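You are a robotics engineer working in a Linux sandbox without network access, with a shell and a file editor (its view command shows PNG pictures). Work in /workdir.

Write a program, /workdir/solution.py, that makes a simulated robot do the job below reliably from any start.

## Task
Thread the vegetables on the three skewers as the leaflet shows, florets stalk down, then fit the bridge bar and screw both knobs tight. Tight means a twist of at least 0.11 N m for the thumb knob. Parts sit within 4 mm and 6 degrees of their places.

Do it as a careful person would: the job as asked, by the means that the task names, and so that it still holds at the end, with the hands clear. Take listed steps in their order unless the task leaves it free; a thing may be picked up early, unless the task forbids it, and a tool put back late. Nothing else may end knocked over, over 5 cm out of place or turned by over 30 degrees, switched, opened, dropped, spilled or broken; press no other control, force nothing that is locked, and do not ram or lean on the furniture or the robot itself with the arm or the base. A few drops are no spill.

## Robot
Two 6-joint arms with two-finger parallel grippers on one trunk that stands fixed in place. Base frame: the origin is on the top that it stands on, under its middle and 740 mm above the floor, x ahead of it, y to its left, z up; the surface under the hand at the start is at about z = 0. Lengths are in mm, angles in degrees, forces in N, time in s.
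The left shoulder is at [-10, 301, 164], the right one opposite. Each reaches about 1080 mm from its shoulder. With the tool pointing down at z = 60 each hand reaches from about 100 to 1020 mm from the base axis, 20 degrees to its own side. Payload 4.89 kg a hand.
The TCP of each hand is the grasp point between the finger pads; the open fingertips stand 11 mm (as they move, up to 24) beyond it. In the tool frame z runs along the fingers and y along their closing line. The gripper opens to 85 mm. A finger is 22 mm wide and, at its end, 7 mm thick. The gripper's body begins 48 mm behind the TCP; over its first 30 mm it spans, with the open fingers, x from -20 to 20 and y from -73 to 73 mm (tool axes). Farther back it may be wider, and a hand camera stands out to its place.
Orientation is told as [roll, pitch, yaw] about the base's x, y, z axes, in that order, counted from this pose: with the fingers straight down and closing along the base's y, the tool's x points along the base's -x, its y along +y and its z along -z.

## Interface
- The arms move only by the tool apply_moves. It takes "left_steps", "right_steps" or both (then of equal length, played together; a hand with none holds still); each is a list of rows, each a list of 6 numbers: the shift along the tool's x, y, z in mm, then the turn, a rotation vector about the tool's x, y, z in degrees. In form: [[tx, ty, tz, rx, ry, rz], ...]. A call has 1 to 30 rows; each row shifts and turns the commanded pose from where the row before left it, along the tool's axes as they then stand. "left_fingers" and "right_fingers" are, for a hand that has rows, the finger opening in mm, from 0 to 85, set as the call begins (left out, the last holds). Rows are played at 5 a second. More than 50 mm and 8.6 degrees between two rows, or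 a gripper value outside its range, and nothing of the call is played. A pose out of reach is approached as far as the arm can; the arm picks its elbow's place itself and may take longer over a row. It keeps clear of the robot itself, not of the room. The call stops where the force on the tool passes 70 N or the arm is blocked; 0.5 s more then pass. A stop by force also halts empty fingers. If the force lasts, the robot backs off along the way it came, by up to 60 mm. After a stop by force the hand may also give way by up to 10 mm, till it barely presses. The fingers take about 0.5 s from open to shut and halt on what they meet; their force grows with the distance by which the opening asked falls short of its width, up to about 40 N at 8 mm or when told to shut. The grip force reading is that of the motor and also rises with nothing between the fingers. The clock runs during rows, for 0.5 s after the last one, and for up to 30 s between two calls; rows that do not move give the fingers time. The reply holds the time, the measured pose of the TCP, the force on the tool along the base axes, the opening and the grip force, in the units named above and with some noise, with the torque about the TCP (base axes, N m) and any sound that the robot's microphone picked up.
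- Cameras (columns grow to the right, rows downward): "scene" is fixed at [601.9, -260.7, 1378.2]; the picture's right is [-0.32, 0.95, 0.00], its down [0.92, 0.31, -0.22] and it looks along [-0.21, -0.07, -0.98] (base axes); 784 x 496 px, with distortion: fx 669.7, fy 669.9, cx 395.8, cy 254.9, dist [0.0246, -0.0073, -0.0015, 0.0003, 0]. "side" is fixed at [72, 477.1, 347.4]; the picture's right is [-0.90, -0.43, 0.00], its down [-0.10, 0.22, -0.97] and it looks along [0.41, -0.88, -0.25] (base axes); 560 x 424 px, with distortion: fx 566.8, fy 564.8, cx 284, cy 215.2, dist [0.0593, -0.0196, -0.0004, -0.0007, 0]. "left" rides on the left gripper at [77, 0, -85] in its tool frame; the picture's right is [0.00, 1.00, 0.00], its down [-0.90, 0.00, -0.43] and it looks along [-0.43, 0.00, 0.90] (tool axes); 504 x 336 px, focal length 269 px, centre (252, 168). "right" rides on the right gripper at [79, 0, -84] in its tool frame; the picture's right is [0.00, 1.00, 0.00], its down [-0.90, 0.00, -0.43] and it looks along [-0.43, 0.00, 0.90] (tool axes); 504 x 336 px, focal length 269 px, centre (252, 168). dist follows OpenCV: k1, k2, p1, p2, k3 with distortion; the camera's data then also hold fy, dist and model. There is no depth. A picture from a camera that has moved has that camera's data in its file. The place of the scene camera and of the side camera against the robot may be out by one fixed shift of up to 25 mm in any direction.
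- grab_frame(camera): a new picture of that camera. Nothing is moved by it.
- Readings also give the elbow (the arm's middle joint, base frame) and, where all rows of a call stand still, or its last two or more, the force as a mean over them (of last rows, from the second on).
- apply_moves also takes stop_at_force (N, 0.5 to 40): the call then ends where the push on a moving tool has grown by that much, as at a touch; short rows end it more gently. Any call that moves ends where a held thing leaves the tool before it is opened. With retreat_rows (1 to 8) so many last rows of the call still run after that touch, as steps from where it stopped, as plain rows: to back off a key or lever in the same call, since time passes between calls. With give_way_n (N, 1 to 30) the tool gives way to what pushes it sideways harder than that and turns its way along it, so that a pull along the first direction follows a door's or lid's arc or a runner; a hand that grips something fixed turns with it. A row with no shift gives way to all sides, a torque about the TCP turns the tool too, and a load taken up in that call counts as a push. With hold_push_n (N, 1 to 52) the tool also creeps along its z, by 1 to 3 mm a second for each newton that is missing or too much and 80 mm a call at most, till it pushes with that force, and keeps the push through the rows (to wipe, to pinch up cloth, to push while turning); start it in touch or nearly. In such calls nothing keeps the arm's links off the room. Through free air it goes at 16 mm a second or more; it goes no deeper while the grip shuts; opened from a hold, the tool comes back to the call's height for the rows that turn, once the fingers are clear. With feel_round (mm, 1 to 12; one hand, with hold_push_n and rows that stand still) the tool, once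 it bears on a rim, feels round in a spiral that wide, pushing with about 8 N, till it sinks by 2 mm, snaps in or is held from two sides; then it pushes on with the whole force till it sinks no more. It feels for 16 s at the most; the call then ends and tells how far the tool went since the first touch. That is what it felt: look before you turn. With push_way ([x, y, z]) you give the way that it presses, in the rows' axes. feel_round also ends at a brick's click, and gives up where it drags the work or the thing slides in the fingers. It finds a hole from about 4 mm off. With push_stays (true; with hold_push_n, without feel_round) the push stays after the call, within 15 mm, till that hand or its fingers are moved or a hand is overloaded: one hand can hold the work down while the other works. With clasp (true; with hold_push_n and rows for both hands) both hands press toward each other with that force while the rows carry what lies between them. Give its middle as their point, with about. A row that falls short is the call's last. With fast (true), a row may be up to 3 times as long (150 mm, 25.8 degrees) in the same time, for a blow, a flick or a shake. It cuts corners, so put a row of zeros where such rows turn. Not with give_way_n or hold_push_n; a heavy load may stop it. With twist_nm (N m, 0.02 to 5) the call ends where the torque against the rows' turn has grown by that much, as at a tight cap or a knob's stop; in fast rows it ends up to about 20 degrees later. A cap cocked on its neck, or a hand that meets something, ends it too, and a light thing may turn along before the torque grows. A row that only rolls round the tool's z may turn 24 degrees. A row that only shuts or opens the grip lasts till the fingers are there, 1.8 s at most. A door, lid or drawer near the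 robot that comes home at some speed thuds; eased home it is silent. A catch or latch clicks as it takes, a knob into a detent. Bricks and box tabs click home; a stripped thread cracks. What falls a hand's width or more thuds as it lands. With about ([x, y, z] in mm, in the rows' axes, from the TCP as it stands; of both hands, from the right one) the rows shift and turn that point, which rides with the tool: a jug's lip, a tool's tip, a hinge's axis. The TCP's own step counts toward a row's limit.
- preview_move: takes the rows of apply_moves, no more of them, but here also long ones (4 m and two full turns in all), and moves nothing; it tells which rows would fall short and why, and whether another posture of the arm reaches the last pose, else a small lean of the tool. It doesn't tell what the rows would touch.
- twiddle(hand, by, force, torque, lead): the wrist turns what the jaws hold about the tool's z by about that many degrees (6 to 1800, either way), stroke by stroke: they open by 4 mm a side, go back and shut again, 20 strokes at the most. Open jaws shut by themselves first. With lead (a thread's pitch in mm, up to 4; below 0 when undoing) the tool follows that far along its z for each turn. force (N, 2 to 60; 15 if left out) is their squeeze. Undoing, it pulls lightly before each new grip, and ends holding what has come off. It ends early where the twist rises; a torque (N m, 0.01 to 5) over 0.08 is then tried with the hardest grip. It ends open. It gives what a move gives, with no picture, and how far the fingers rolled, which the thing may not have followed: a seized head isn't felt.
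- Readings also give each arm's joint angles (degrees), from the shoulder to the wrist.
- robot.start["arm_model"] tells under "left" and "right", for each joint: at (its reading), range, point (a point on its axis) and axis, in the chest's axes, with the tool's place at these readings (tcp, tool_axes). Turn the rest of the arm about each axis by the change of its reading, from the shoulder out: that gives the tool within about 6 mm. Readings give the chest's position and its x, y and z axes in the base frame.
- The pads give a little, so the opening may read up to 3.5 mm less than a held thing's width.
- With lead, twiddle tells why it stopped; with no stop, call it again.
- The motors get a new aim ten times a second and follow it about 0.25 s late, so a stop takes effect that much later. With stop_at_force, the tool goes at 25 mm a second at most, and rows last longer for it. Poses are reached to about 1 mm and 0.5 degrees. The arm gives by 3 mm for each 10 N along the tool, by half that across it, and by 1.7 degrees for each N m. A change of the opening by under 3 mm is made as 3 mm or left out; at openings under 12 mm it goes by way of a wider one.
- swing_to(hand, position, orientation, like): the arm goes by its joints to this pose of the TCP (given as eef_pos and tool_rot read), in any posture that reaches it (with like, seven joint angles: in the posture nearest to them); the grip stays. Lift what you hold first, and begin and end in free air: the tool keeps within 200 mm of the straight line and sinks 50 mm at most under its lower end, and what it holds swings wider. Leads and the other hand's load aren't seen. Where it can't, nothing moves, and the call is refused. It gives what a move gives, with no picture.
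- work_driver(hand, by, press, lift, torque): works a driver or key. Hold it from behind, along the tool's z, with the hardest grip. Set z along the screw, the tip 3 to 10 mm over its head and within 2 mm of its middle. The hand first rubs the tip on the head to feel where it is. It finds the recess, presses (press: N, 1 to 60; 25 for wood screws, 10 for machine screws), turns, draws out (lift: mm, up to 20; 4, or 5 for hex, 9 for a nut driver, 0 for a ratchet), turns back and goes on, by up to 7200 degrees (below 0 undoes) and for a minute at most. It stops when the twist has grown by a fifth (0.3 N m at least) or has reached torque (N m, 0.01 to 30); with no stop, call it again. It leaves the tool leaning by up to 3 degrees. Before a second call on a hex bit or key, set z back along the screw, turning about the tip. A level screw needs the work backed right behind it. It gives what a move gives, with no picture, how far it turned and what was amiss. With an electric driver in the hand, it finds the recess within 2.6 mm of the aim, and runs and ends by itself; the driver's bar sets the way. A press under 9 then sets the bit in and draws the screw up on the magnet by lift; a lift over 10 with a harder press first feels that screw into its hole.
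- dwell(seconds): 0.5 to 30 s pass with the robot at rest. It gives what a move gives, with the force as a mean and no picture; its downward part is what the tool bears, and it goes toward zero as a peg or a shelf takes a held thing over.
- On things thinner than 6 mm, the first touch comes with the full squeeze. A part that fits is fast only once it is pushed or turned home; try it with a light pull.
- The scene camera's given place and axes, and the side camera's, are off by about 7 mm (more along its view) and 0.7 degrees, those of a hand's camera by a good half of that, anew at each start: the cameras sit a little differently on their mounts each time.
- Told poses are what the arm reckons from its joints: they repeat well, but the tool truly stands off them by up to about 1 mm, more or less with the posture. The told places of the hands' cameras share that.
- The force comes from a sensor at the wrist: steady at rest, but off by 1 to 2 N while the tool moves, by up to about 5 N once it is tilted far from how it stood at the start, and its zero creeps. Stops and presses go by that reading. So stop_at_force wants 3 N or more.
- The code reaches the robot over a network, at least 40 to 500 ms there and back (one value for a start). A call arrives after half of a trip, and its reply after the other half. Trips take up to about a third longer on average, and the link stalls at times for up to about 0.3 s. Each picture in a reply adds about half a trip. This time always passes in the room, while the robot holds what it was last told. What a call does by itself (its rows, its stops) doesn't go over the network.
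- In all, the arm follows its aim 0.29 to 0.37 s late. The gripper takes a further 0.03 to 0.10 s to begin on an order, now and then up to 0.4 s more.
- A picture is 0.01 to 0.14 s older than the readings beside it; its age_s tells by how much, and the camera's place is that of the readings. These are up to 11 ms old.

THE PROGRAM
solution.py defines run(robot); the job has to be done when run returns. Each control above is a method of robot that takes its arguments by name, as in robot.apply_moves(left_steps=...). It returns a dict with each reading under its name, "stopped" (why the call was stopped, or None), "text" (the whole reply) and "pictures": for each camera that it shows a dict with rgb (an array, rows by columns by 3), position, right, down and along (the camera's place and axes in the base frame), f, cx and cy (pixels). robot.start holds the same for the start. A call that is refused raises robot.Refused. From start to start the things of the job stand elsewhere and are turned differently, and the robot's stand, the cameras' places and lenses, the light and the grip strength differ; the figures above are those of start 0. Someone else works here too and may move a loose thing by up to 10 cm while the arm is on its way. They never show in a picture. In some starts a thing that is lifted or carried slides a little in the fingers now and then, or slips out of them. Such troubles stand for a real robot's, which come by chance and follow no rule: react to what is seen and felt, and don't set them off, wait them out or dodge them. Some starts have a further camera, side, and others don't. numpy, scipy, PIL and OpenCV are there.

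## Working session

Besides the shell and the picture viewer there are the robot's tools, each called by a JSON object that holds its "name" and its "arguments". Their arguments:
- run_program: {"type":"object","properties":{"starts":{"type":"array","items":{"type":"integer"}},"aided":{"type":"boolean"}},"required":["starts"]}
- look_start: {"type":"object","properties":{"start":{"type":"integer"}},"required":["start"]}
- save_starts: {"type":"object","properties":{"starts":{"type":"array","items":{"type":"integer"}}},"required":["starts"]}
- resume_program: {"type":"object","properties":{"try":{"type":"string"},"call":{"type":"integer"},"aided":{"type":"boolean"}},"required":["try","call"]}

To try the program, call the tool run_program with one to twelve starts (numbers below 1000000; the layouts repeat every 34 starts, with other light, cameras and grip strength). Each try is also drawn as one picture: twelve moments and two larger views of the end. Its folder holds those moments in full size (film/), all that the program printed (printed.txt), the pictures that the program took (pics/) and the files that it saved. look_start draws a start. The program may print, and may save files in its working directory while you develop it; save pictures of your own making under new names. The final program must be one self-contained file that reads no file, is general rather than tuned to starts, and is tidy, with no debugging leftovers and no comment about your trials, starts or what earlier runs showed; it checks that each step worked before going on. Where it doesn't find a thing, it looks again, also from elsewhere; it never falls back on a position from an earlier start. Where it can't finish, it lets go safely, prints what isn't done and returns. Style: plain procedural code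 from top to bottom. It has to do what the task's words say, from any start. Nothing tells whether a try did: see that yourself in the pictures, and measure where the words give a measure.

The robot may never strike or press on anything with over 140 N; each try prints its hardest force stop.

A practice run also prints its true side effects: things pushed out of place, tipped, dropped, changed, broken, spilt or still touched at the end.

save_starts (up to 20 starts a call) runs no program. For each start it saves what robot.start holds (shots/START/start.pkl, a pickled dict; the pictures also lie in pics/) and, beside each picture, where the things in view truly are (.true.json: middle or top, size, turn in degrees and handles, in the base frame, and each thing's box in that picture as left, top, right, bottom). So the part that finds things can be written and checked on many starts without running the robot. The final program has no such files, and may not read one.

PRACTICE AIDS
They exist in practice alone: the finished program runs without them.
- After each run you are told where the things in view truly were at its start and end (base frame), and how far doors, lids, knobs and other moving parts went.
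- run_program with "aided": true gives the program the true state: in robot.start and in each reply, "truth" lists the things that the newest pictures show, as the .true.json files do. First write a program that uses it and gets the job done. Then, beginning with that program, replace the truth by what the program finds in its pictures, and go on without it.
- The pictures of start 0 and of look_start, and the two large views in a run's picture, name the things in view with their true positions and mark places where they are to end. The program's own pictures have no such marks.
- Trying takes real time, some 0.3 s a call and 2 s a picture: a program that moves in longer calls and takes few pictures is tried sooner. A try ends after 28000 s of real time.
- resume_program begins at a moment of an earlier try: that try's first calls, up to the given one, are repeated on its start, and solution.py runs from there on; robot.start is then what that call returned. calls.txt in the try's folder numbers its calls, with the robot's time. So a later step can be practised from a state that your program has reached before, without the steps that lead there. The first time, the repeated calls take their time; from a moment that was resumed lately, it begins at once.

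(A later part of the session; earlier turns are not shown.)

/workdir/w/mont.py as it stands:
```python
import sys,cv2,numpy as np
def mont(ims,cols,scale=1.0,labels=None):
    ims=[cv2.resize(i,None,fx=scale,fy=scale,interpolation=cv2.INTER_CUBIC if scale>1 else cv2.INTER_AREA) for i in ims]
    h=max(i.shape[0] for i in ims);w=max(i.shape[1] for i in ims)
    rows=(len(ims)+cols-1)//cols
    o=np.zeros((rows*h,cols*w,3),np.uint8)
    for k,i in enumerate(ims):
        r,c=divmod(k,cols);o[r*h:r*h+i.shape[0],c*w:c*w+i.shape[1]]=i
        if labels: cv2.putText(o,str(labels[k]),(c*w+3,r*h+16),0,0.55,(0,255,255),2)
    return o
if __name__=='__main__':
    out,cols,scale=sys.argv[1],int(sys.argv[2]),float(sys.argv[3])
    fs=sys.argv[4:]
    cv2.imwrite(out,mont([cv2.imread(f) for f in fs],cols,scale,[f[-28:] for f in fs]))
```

View /workdir/w/a.png

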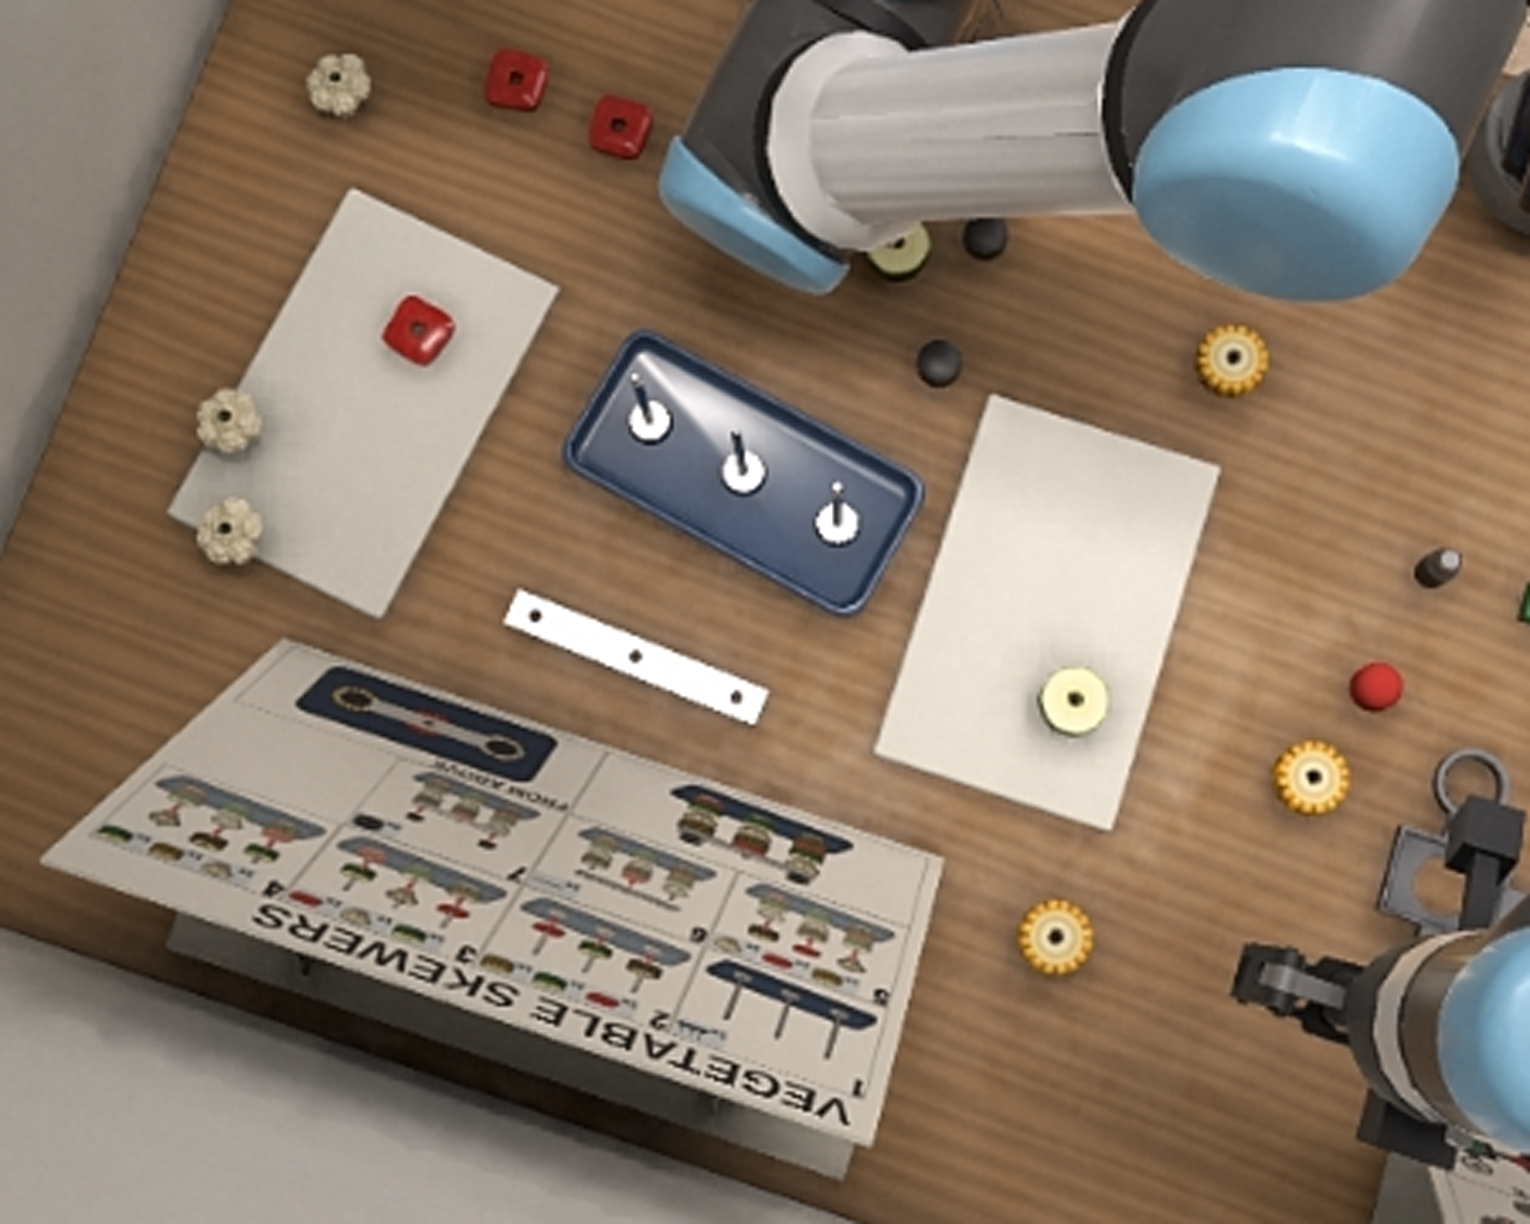

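View /workdir/w/b.png

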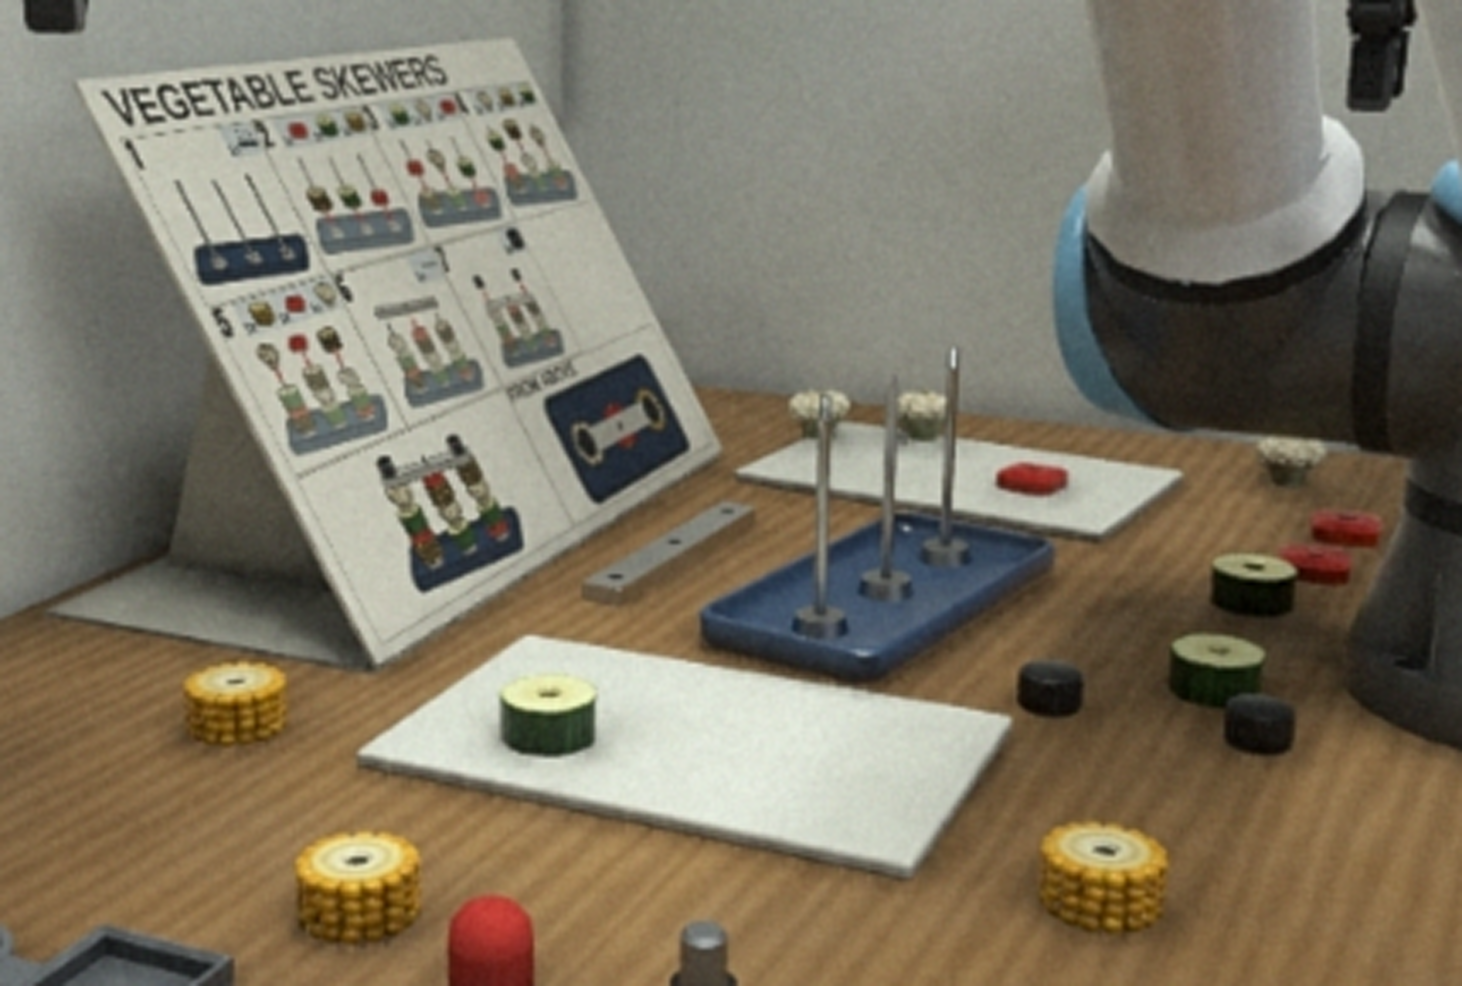

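View /workdir/w/c.png

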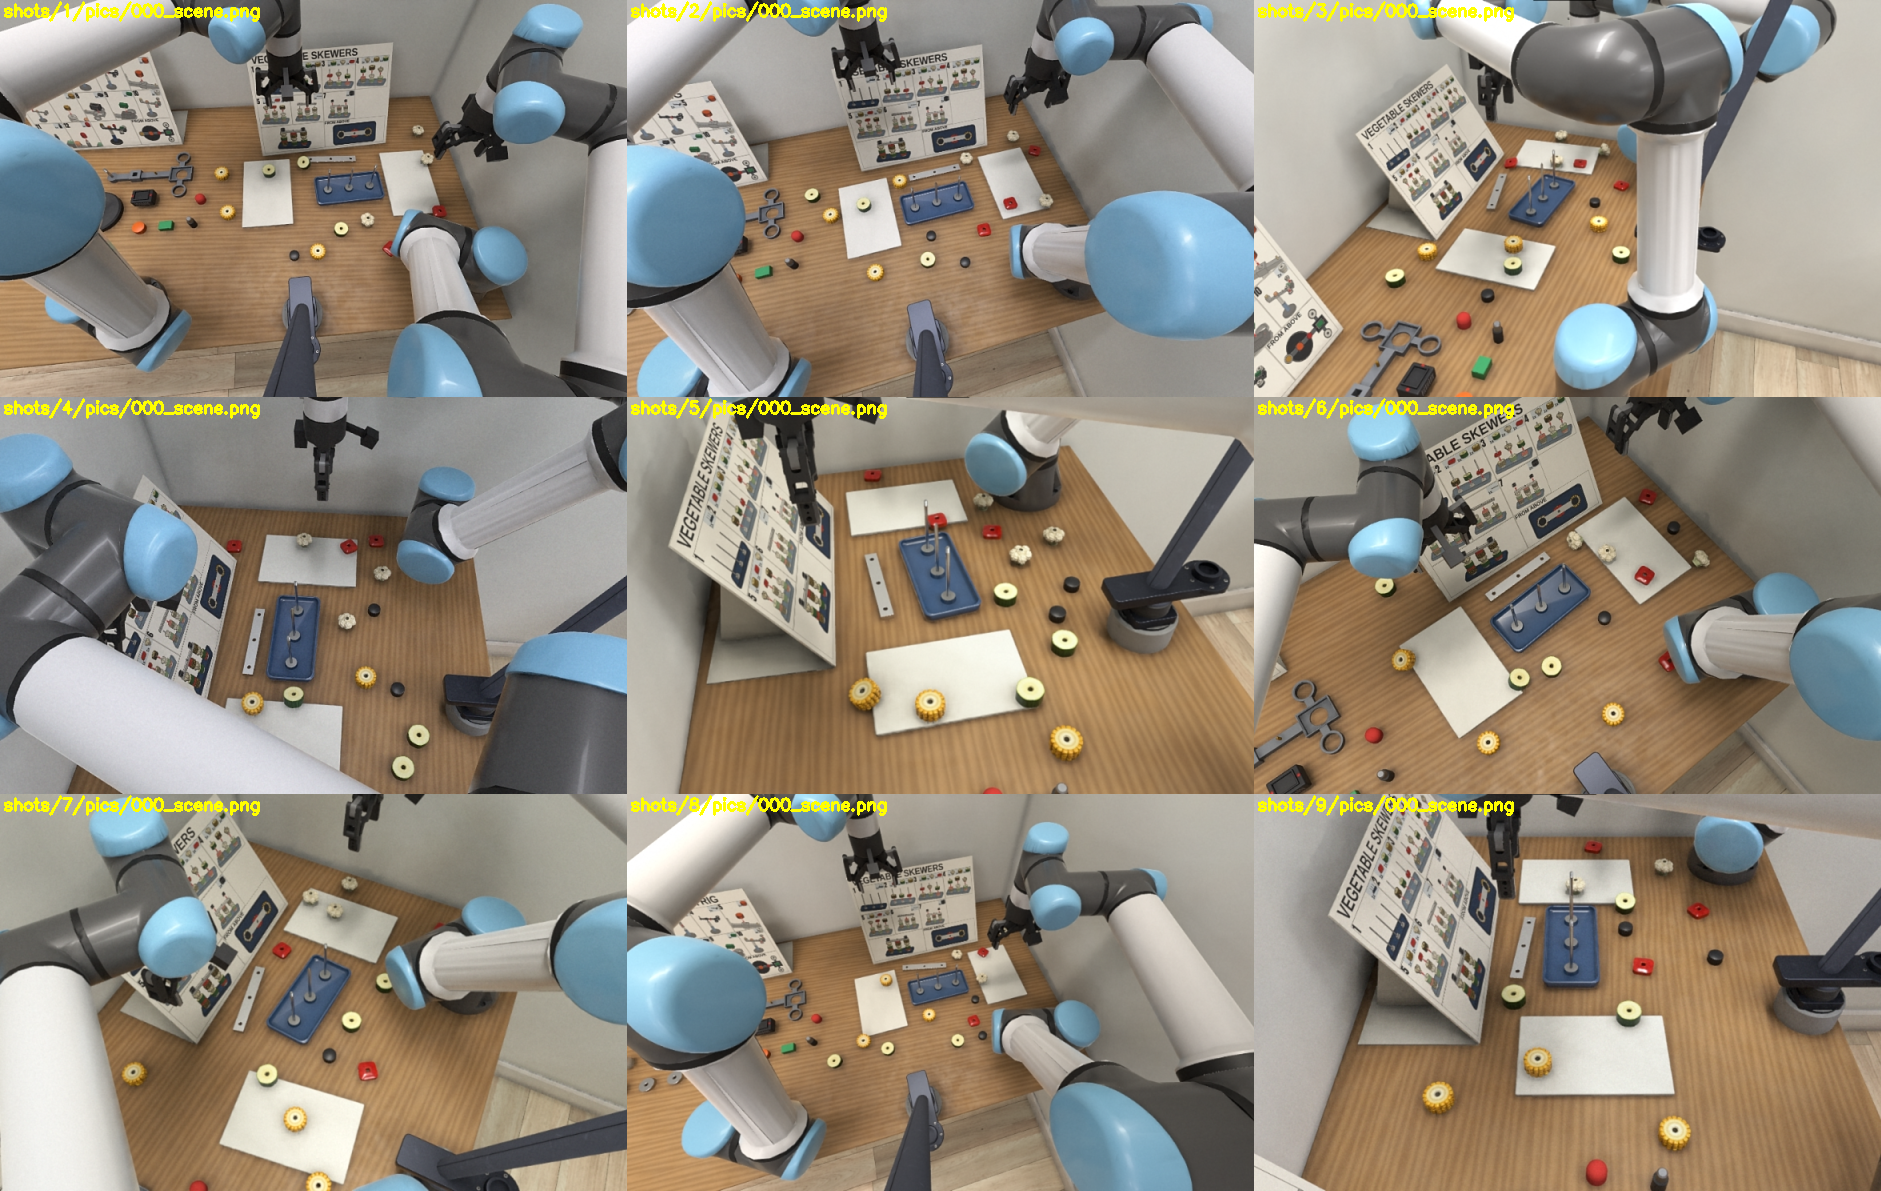

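```bash
cd /workdir; python3 w/mont.py w/c.png 3 0.8 shots/{10,11,12,13,14,15,16,17,18,19,20,21}/pics/000_scene.png;  python3 w/mont.py w/d.png 3 0.8 shots/{22,23,24,25,26,27,28,29,30,31,32,33}/pics/000_scene.png
cat > w/stat.py <<'E'
import json,glob,pickle,numpy as np
import sys
for s in range(34):
    st=pickle.load(open(f'shots/{s}/start.pkl','rb'))
    th={}
    for f in glob.glob(f'shots/{s}/pics/*.true.json'):
        for t in json.load(open(f))['things']:
            th[(t['name'],tuple(t['centre']))]=t
    S=[t for t in th.values() if t['name']=='roasting stand'][0]
    B=[t for t in th.values() if t['name']=='bridge bar']
    B=B[0] if B else None
    print(s,len(th),list(st['pictures']),'L',st['left_eef_pos'],st['left_tool_rot'],'R',st['right_eef_pos'],st['right_tool_rot'],'stand',S['centre'],S['size'],S['yaw'],'bar',B and (B['centre'],B['yaw']), 'f',st['pictures']['left']['f'],st['pictures']['right']['f'],st['pictures']['right']['rgb'].shape,st['pictures']['right'].get('dist'))
    print('    tilt:',[(t['name'],t['tilt'],t['foot_top_z']) for t in th.values() if t['tilt']], 'base',st['arm_model']['left']['point'][0],st['arm_model']['right']['point'][0],st['chest position'])
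E
python3 w/stat.py
```

```text
0 16 ['scene', 'right', 'left', 'side'] L [560.5, -29.2, 307.4] [0.0, -0.1, 0.1] R [163.2, -676.2, 249.8] [-0.1, 0.1, 0.4] stand [353.0, -418.0, 62.0] [210.0, 100.0, 124.0] -101.0 bar ([480.0, -443.0, 5.0], -94.0) f 269.1 269.1 (336, 504, 3) None
    tilt: [] base [60.0, 420.0, 0.0] [60.0, -420.0, 0.0] [0.1, 0.0, 164.0]
1 16 ['scene', 'right', 'left', 'side'] L [475.4, -4.4, 263.7] [-0.1, -0.1, 0.1] R [284.6, -380.0, 266.7] [-0.1, 0.0, 0.1] stand [361.0, -169.0, 62.0] [210.0, 100.0, 124.0] -88.0 bar ([477.0, -125.0, 5.0], -93.0) f 269.1 269.1 (336, 504, 3) None
    tilt: [('courgette round', 23, [-2.0, 36.0])] base [60.0, 420.0, 0.0] [60.0, -420.0, 0.0] [0.0, 0.0, 164.1]
2 16 ['scene', 'right', 'left', 'side'] L [560.4, -17.6, 303.3] [0.0, -0.1, 0.0] R [416.9, -374.8, 268.1] [0.1, -0.1, 0.0] stand [359.0, -118.0, 62.0] [210.0, 100.0, 124.0] -90.0 bar ([468.0, -140.0, 5.0], -90.0) f 269.1 269.1 (336, 504, 3) None
    tilt: [] base [60.0, 420.0, 0.0] [60.0, -420.0, 0.0] [-0.0, -0.0, 164.0]
3 16 ['scene', 'right', 'left', 'side'] L [387.1, -32.1, 325.1] [-0.1, -0.1, 0.0] R [298.9, -368.4, 240.3] [0.0, 0.1, 0.0] stand [345.0, -155.0, 62.0] [210.0, 100.0, 124.0] -98.0 bar ([477.0, -159.0, 5.0], -79.0) f 269.1 269.1 (336, 504, 3) None
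    tilt: [('cored floret', 56, [-15.0, 49.0]), ('pepper square', 19, [-2.0, 26.0])] base [60.0, 420.0, 0.0] [60.0, -420.0, 0.0] [-0.0, 0.0, 164.0]
4 16 ['scene', 'right', 'left', 'side'] L [558.2, 55.8, 334.0] [0.0, 0.0, 0.1] R [319.2, -351.3, 270.3] [0.0, -0.1, 0.0] stand [368.0, -140.0, 62.0] [210.0, 100.0, 124.0] -90.0 bar ([455.0, -125.0, 5.0], -91.0) f 269.1 269.1 (336, 504, 3) None
    tilt: [('courgette round', 21, [-2.0, 35.0])] base [60.0, 420.0, 0.0] [60.0, -420.0, 0.0] [0.1, -0.0, 164.1]
5 16 ['scene', 'right', 'left', 'side'] L [472.3, -50.9, 299.2] [0.0, 0.0, 0.0] R [322.8, -459.0, 298.1] [-0.1, -0.1, 0.1] stand [296.0, -193.0, 62.0] [210.0, 100.0, 124.0] -85.0 bar ([403.0, -190.0, 5.0], -86.0) f 269.1 269.1 (336, 504, 3) None
    tilt: [('corn cob round', 20, [-3.0, 37.0])] base [60.0, 420.0, 0.0] [60.0, -420.0, 0.0] [0.1, -0.1, 163.9]
6 16 ['scene', 'right', 'left', 'side'] L [475.0, -0.7, 252.5] [0.0, 0.0, 0.0] R [412.5, -380.0, 332.3] [0.1, 0.0, 0.1] stand [382.0, -125.0, 62.0] [210.0, 100.0, 124.0] -85.0 bar ([473.0, -128.0, 5.0], -87.0) f 269.1 269.1 (336, 504, 3) None
    tilt: [('cored floret', 56, [-15.0, 49.0]), ('courgette round', 21, [-2.0, 34.0]), ('cored floret', 56, [-15.0, 49.0]), ('corn cob round', 22, [-3.0, 38.0])] base [60.0, 420.0, 0.0] [60.0, -420.0, 0.0] [0.0, -0.0, 164.0]
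7 16 ['scene', 'right', 'left', 'side'] L [469.9, -67.5, 253.3] [0.0, 0.0, 0.0] R [334.5, -450.7, 300.3] [-0.2, -0.1, 0.1] stand [350.0, -244.0, 62.0] [210.0, 100.0, 124.0] -95.0 bar ([469.0, -190.0, 5.0], -78.0) f 269.1 269.1 (336, 504, 3) None
    tilt: [('corn cob round', 14, [-2.0, 33.0])] base [60.0, 420.0, 0.0] [60.0, -420.0, 0.0] [0.1, 0.0, 163.8]
8 16 ['scene', 'right', 'left', 'side'] L [560.4, -23.4, 315.1] [-0.1, 0.0, -0.1] R [324.1, -346.7, 239.9] [0.0, 0.0, 0.1] stand [368.0, -140.0, 62.0] [210.0, 100.0, 124.0] -90.0 bar ([471.0, -114.0, 5.0], 79.0) f 269.1 269.1 (336, 504, 3) None
    tilt: [('corn cob round', 14, [-2.0, 33.0])] base [60.0, 420.0, 0.0] [60.0, -420.0, 0.0] [-0.0, 0.1, 164.1]
9 16 ['scene', 'right', 'left', 'side'] L [474.6, -23.7, 266.3] [0.0, -0.1, 0.1] R [308.9, -359.8, 326.4] [0.0, -0.1, 0.1] stand [390.0, -155.0, 62.0] [210.0, 100.0, 124.0] -90.0 bar ([478.0, -151.0, 5.0], -96.0) f 269.1 269.1 (336, 504, 3) None
    tilt: [('courgette round', 16, [0.0, 30.0])] base [60.0, 420.0, 0.0] [60.0, -420.0, 0.0] [0.0, 0.1, 164.0]
10 16 ['scene', 'right', 'left', 'side'] L [560.2, -30.8, 329.1] [-0.1, 0.0, 0.1] R [205.2, -789.0, 322.2] [0.0, 0.0, 0.0] stand [385.0, -553.0, 62.0] [210.0, 100.0, 124.0] 90.0 bar ([471.0, -550.0, 5.0], -93.0) f 269.1 269.1 (336, 504, 3) None
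    tilt: [] base [60.0, 420.0, 0.0] [60.0, -420.0, 0.0] [-0.1, 0.0, 164.0]
11 16 ['scene', 'right', 'left', 'side'] L [561.0, 20.5, 315.3] [0.0, 0.0, 0.0] R [305.7, -363.9, 306.5] [0.0, 0.1, -0.1] stand [339.0, -130.0, 62.0] [210.0, 100.0, 124.0] -94.0 bar ([494.0, -129.0, 5.0], 94.0) f 269.1 269.1 (336, 504, 3) None
    tilt: [('corn cob round', 21, [0.0, 35.0])] base [60.0, 420.0, 0.0] [60.0, -420.0, 0.0] [0.1, -0.1, 164.0]
12 16 ['scene', 'right', 'left', 'side'] L [474.4, -9.2, 295.3] [0.0, 0.1, 0.0] R [302.3, -366.0, 240.2] [0.0, 0.0, 0.0] stand [368.0, -140.0, 62.0] [210.0, 100.0, 124.0] -90.0 bar ([468.0, -171.0, 5.0], 79.0) f 269.1 269.1 (336, 504, 3) None
    tilt: [] base [60.0, 420.0, 0.0] [60.0, -420.0, 0.0] [0.1, -0.1, 163.9]
13 16 ['scene', 'right', 'left', 'side'] L [385.2, -48.8, 344.2] [0.0, 0.0, 0.0] R [204.8, -793.1, 261.8] [0.0, 0.0, -0.1] stand [368.0, -540.0, 62.0] [210.0, 100.0, 124.0] -90.0 bar ([468.0, -565.0, 5.0], -87.0) f 269.1 269.1 (336, 504, 3) None
    tilt: [('corn cob round', 20, [-2.0, 37.0]), ('corn cob round', 15, [-1.0, 32.0])] base [60.0, 420.0, 0.0] [60.0, -420.0, 0.0] [0.0, 0.2, 164.1]
14 16 ['scene', 'right', 'left', 'side'] L [474.4, -33.1, 298.9] [0.0, -0.1, 0.0] R [362.7, -427.8, 249.0] [0.0, 0.0, 0.0] stand [361.0, -255.0, 62.0] [210.0, 100.0, 124.0] -86.0 bar ([451.0, -285.0, 5.0], 88.0) f 269.1 269.1 (336, 504, 3) None
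    tilt: [('courgette round', 14, [-2.0, 30.0])] base [60.0, 420.0, 0.0] [60.0, -420.0, 0.0] [0.1, 0.1, 164.0]
15 16 ['scene', 'right', 'left', 'side'] L [560.5, 25.8, 250.0] [0.0, 0.0, 0.0] R [415.1, -376.9, 293.8] [0.0, -0.2, 0.1] stand [331.0, -119.0, 62.0] [210.0, 100.0, 124.0] -90.0 bar ([447.0, -160.0, 5.0], -78.0) f 269.1 269.1 (336, 504, 3) None
    tilt: [('courgette round', 17, [-1.0, 31.0]), ('corn cob round', 13, [0.0, 31.0])] base [60.0, 420.0, 0.0] [60.0, -420.0, 0.0] [-0.1, 0.1, 163.8]
16 16 ['scene', 'right', 'left', 'side'] L [387.5, -23.5, 336.6] [0.0, 0.0, 0.0] R [290.7, -375.5, 266.9] [0.0, 0.0, 0.0] stand [343.0, -160.0, 62.0] [210.0, 100.0, 124.0] -81.0 bar ([463.0, -167.0, 5.0], -80.0) f 269.1 269.1 (336, 504, 3) None
    tilt: [('corn cob round', 23, [-3.0, 39.0])] base [60.0, 420.0, 0.0] [60.0, -420.0, 0.0] [0.0, 0.1, 164.0]
17 16 ['scene', 'right', 'left', 'side'] L [474.5, -15.6, 291.8] [0.0, 0.0, 0.0] R [338.6, -332.9, 262.4] [0.0, 0.0, 0.0] stand [361.0, -141.0, 62.0] [210.0, 100.0, 124.0] -87.0 bar ([468.0, -179.0, 5.0], -99.0) f 269.1 269.1 (336, 504, 3) None
    tilt: [] base [60.0, 420.0, 0.0] [60.0, -420.0, 0.0] [0.0, 0.0, 164.1]
18 16 ['scene', 'right', 'left', 'side'] L [470.0, -65.4, 261.8] [0.0, 0.0, 0.0] R [323.2, -458.9, 297.6] [-0.1, 0.1, 0.1] stand [368.0, -240.0, 62.0] [210.0, 100.0, 124.0] -90.0 bar ([210.0, -218.0, 5.0], -81.0) f 269.1 269.1 (336, 504, 3) None
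    tilt: [('courgette round', 16, [-2.0, 32.0])] base [60.0, 420.0, 0.0] [60.0, -420.0, 0.0] [-0.2, -0.2, 164.2]
19 16 ['scene', 'right', 'left', 'side'] L [474.7, 8.6, 269.4] [0.0, 0.0, 0.0] R [415.7, -377.2, 238.9] [0.0, -0.1, 0.0] stand [326.0, -118.0, 62.0] [210.0, 100.0, 124.0] -87.0 bar ([443.0, -159.0, 5.0], 88.0) f 269.1 269.1 (336, 504, 3) None
    tilt: [('cored floret', 56, [-13.0, 47.0])] base [60.0, 420.0, 0.0] [60.0, -420.0, 0.0] [-0.1, -0.0, 163.8]
20 16 ['scene', 'right', 'left', 'side'] L [465.6, -92.4, 283.3] [0.0, 0.0, 0.0] R [205.0, -793.8, 277.5] [0.0, -0.1, 0.2] stand [368.0, -540.0, 62.0] [210.0, 100.0, 124.0] -90.0 bar ([459.0, -553.0, 5.0], -89.0) f 269.1 269.1 (336, 504, 3) None
    tilt: [('corn cob round', 20, [-2.0, 37.0])] base [60.0, 420.0, 0.0] [60.0, -420.0, 0.0] [0.1, 0.0, 163.9]
21 16 ['scene', 'right', 'left', 'side'] L [559.7, 36.7, 318.9] [0.0, 0.0, 0.0] R [404.2, -389.8, 340.4] [0.0, -0.1, -0.1] stand [376.0, -139.0, 62.0] [210.0, 100.0, 124.0] 83.0 bar ([467.0, -161.0, 5.0], -90.0) f 269.1 269.1 (336, 504, 3) None
    tilt: [] base [60.0, 420.0, 0.0] [60.0, -420.0, 0.0] [-0.0, 0.1, 163.9]
22 16 ['scene', 'right', 'left', 'side'] L [473.8, -30.7, 294.4] [0.0, 0.0, 0.1] R [271.2, -389.5, 323.7] [0.0, 0.0, 0.1] stand [374.0, -152.0, 62.0] [210.0, 100.0, 124.0] -90.0 bar ([452.0, -110.0, 5.0], -91.0) f 269.1 269.1 (336, 504, 3) None
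    tilt: [] base [60.0, 420.0, 0.0] [60.0, -420.0, 0.0] [0.1, 0.2, 163.8]
23 16 ['scene', 'right', 'left', 'side'] L [560.8, 16.2, 318.2] [0.0, 0.0, 0.0] R [334.1, -337.4, 269.6] [0.0, 0.0, 0.0] stand [360.0, -144.0, 62.0] [210.0, 100.0, 124.0] -90.0 bar ([443.0, -193.0, 5.0], -92.0) f 269.1 269.1 (336, 504, 3) None
    tilt: [('courgette round', 14, [-2.0, 31.0]), ('corn cob round', 13, [-2.0, 33.0])] base [60.0, 420.0, 0.0] [60.0, -420.0, 0.0] [0.0, -0.0, 163.8]
24 16 ['scene', 'right', 'left', 'side'] L [554.4, 86.3, 334.2] [0.0, 0.0, 0.0] R [500.8, -347.3, 327.3] [0.0, 0.0, 0.0] stand [368.0, -140.0, 62.0] [210.0, 100.0, 124.0] -90.0 bar ([492.0, -144.0, 5.0], -93.0) f 269.1 269.1 (336, 504, 3) None
    tilt: [('courgette round', 13, [-2.0, 30.0])] base [60.0, 420.0, 0.0] [60.0, -420.0, 0.0] [0.0, -0.1, 164.1]
25 16 ['scene', 'right', 'left', 'side'] L [552.7, -95.8, 267.0] [0.0, 0.0, 0.1] R [328.8, -342.6, 322.6] [0.0, 0.0, 0.0] stand [331.0, -138.0, 62.0] [210.0, 100.0, 124.0] -81.0 bar ([465.0, -166.0, 5.0], -95.0) f 269.1 269.1 (336, 504, 3) None
    tilt: [] base [60.0, 420.0, 0.0] [60.0, -420.0, 0.0] [-0.0, -0.0, 164.0]
26 16 ['scene', 'right', 'left', 'side'] L [472.9, -33.3, 283.0] [0.0, 0.0, -0.1] R [421.7, -369.6, 335.2] [0.0, 0.0, 0.0] stand [351.0, -143.0, 62.0] [210.0, 100.0, 124.0] -97.0 bar ([470.0, -173.0, 5.0], -79.0) f 269.1 269.1 (336, 504, 3) None
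    tilt: [('corn cob round', 14, [-2.0, 33.0])] base [60.0, 420.0, 0.0] [60.0, -420.0, 0.0] [-0.1, 0.0, 164.1]
27 16 ['scene', 'right', 'left', 'side'] L [474.8, -2.1, 274.3] [0.0, 0.0, 0.0] R [335.0, -336.3, 296.0] [0.0, 0.0, 0.1] stand [373.0, -154.0, 62.0] [210.0, 100.0, 124.0] -91.0 bar ([486.0, -139.0, 5.0], -104.0) f 269.1 269.1 (336, 504, 3) None
    tilt: [('courgette round', 20, [-2.0, 34.0]), ('corn cob round', 18, [-2.0, 35.0])] base [60.0, 420.0, 0.0] [60.0, -420.0, 0.0] [0.0, 0.1, 164.0]
28 16 ['scene', 'right', 'left', 'side'] L [474.9, 3.4, 269.5] [0.0, 0.0, 0.1] R [329.6, -340.6, 306.0] [0.1, -0.1, 0.0] stand [368.0, -140.0, 62.0] [210.0, 100.0, 124.0] -90.0 bar ([462.0, -146.0, 5.0], -80.0) f 269.1 269.1 (336, 504, 3) None
    tilt: [('courgette round', 21, [-2.0, 35.0])] base [60.0, 420.0, 0.0] [60.0, -420.0, 0.0] [0.1, -0.2, 164.0]
29 16 ['scene', 'right', 'left', 'side'] L [474.1, -17.1, 279.6] [0.0, 0.1, 0.1] R [262.6, -395.4, 245.2] [0.0, 0.0, 0.1] stand [379.0, -115.0, 62.0] [210.0, 100.0, 124.0] -88.0 bar ([468.0, -140.0, 5.0], -94.0) f 269.1 269.1 (336, 504, 3) None
    tilt: [('corn cob round', 13, [-2.0, 32.0])] base [60.0, 420.0, 0.0] [60.0, -420.0, 0.0] [0.1, -0.1, 164.1]
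30 16 ['scene', 'right', 'left', 'side'] L [474.3, -10.3, 254.3] [0.0, 0.0, 0.0] R [653.2, -281.5, 254.6] [0.0, 0.1, 0.0] stand [372.0, -226.0, 62.0] [210.0, 100.0, 124.0] -89.0 bar ([466.0, -218.0, 5.0], -84.0) f 269.1 269.1 (336, 504, 3) None
    tilt: [('cored floret', 56, [-13.0, 47.0])] base [60.0, 420.0, 0.0] [60.0, -420.0, 0.0] [-0.0, 0.1, 164.0]
31 16 ['scene', 'right', 'left', 'side'] L [560.7, -2.6, 327.8] [0.0, 0.0, 0.2] R [287.7, -377.3, 250.6] [0.0, 0.0, 0.0] stand [332.0, -164.0, 62.0] [210.0, 100.0, 124.0] -95.0 bar ([431.0, -168.0, 5.0], -84.0) f 269.1 269.1 (336, 504, 3) None
    tilt: [('courgette round', 14, [-1.0, 29.0])] base [60.0, 420.0, 0.0] [60.0, -420.0, 0.0] [-0.1, -0.1, 164.0]
32 16 ['scene', 'right', 'left', 'side'] L [558.6, 53.2, 306.7] [0.2, 0.1, 0.2] R [619.8, -356.5, 266.6] [0.0, 0.0, 0.0] stand [353.0, -146.0, 62.0] [210.0, 100.0, 124.0] -89.0 bar ([460.0, -115.0, 5.0], -108.0) f 269.1 269.1 (336, 504, 3) None
    tilt: [('courgette round', 23, [-2.0, 36.0])] base [60.0, 420.0, 0.0] [60.0, -420.0, 0.0] [-0.0, -0.1, 164.1]
33 16 ['scene', 'right', 'left', 'side'] L [559.4, -49.1, 313.1] [0.0, 0.0, 0.1] R [404.6, -388.4, 310.7] [0.0, 0.0, 0.0] stand [338.0, -163.0, 62.0] [210.0, 100.0, 124.0] -91.0 bar ([454.0, -141.0, 5.0], -67.0) f 269.1 269.1 (336, 504, 3) None
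    tilt: [('courgette round', 24, [-3.0, 38.0]), ('cored floret', 10, [-3.0, 38.0])] base [60.0, 420.0, 0.0] [60.0, -420.0, 0.0] [0.0, 0.0, 164.2]
```

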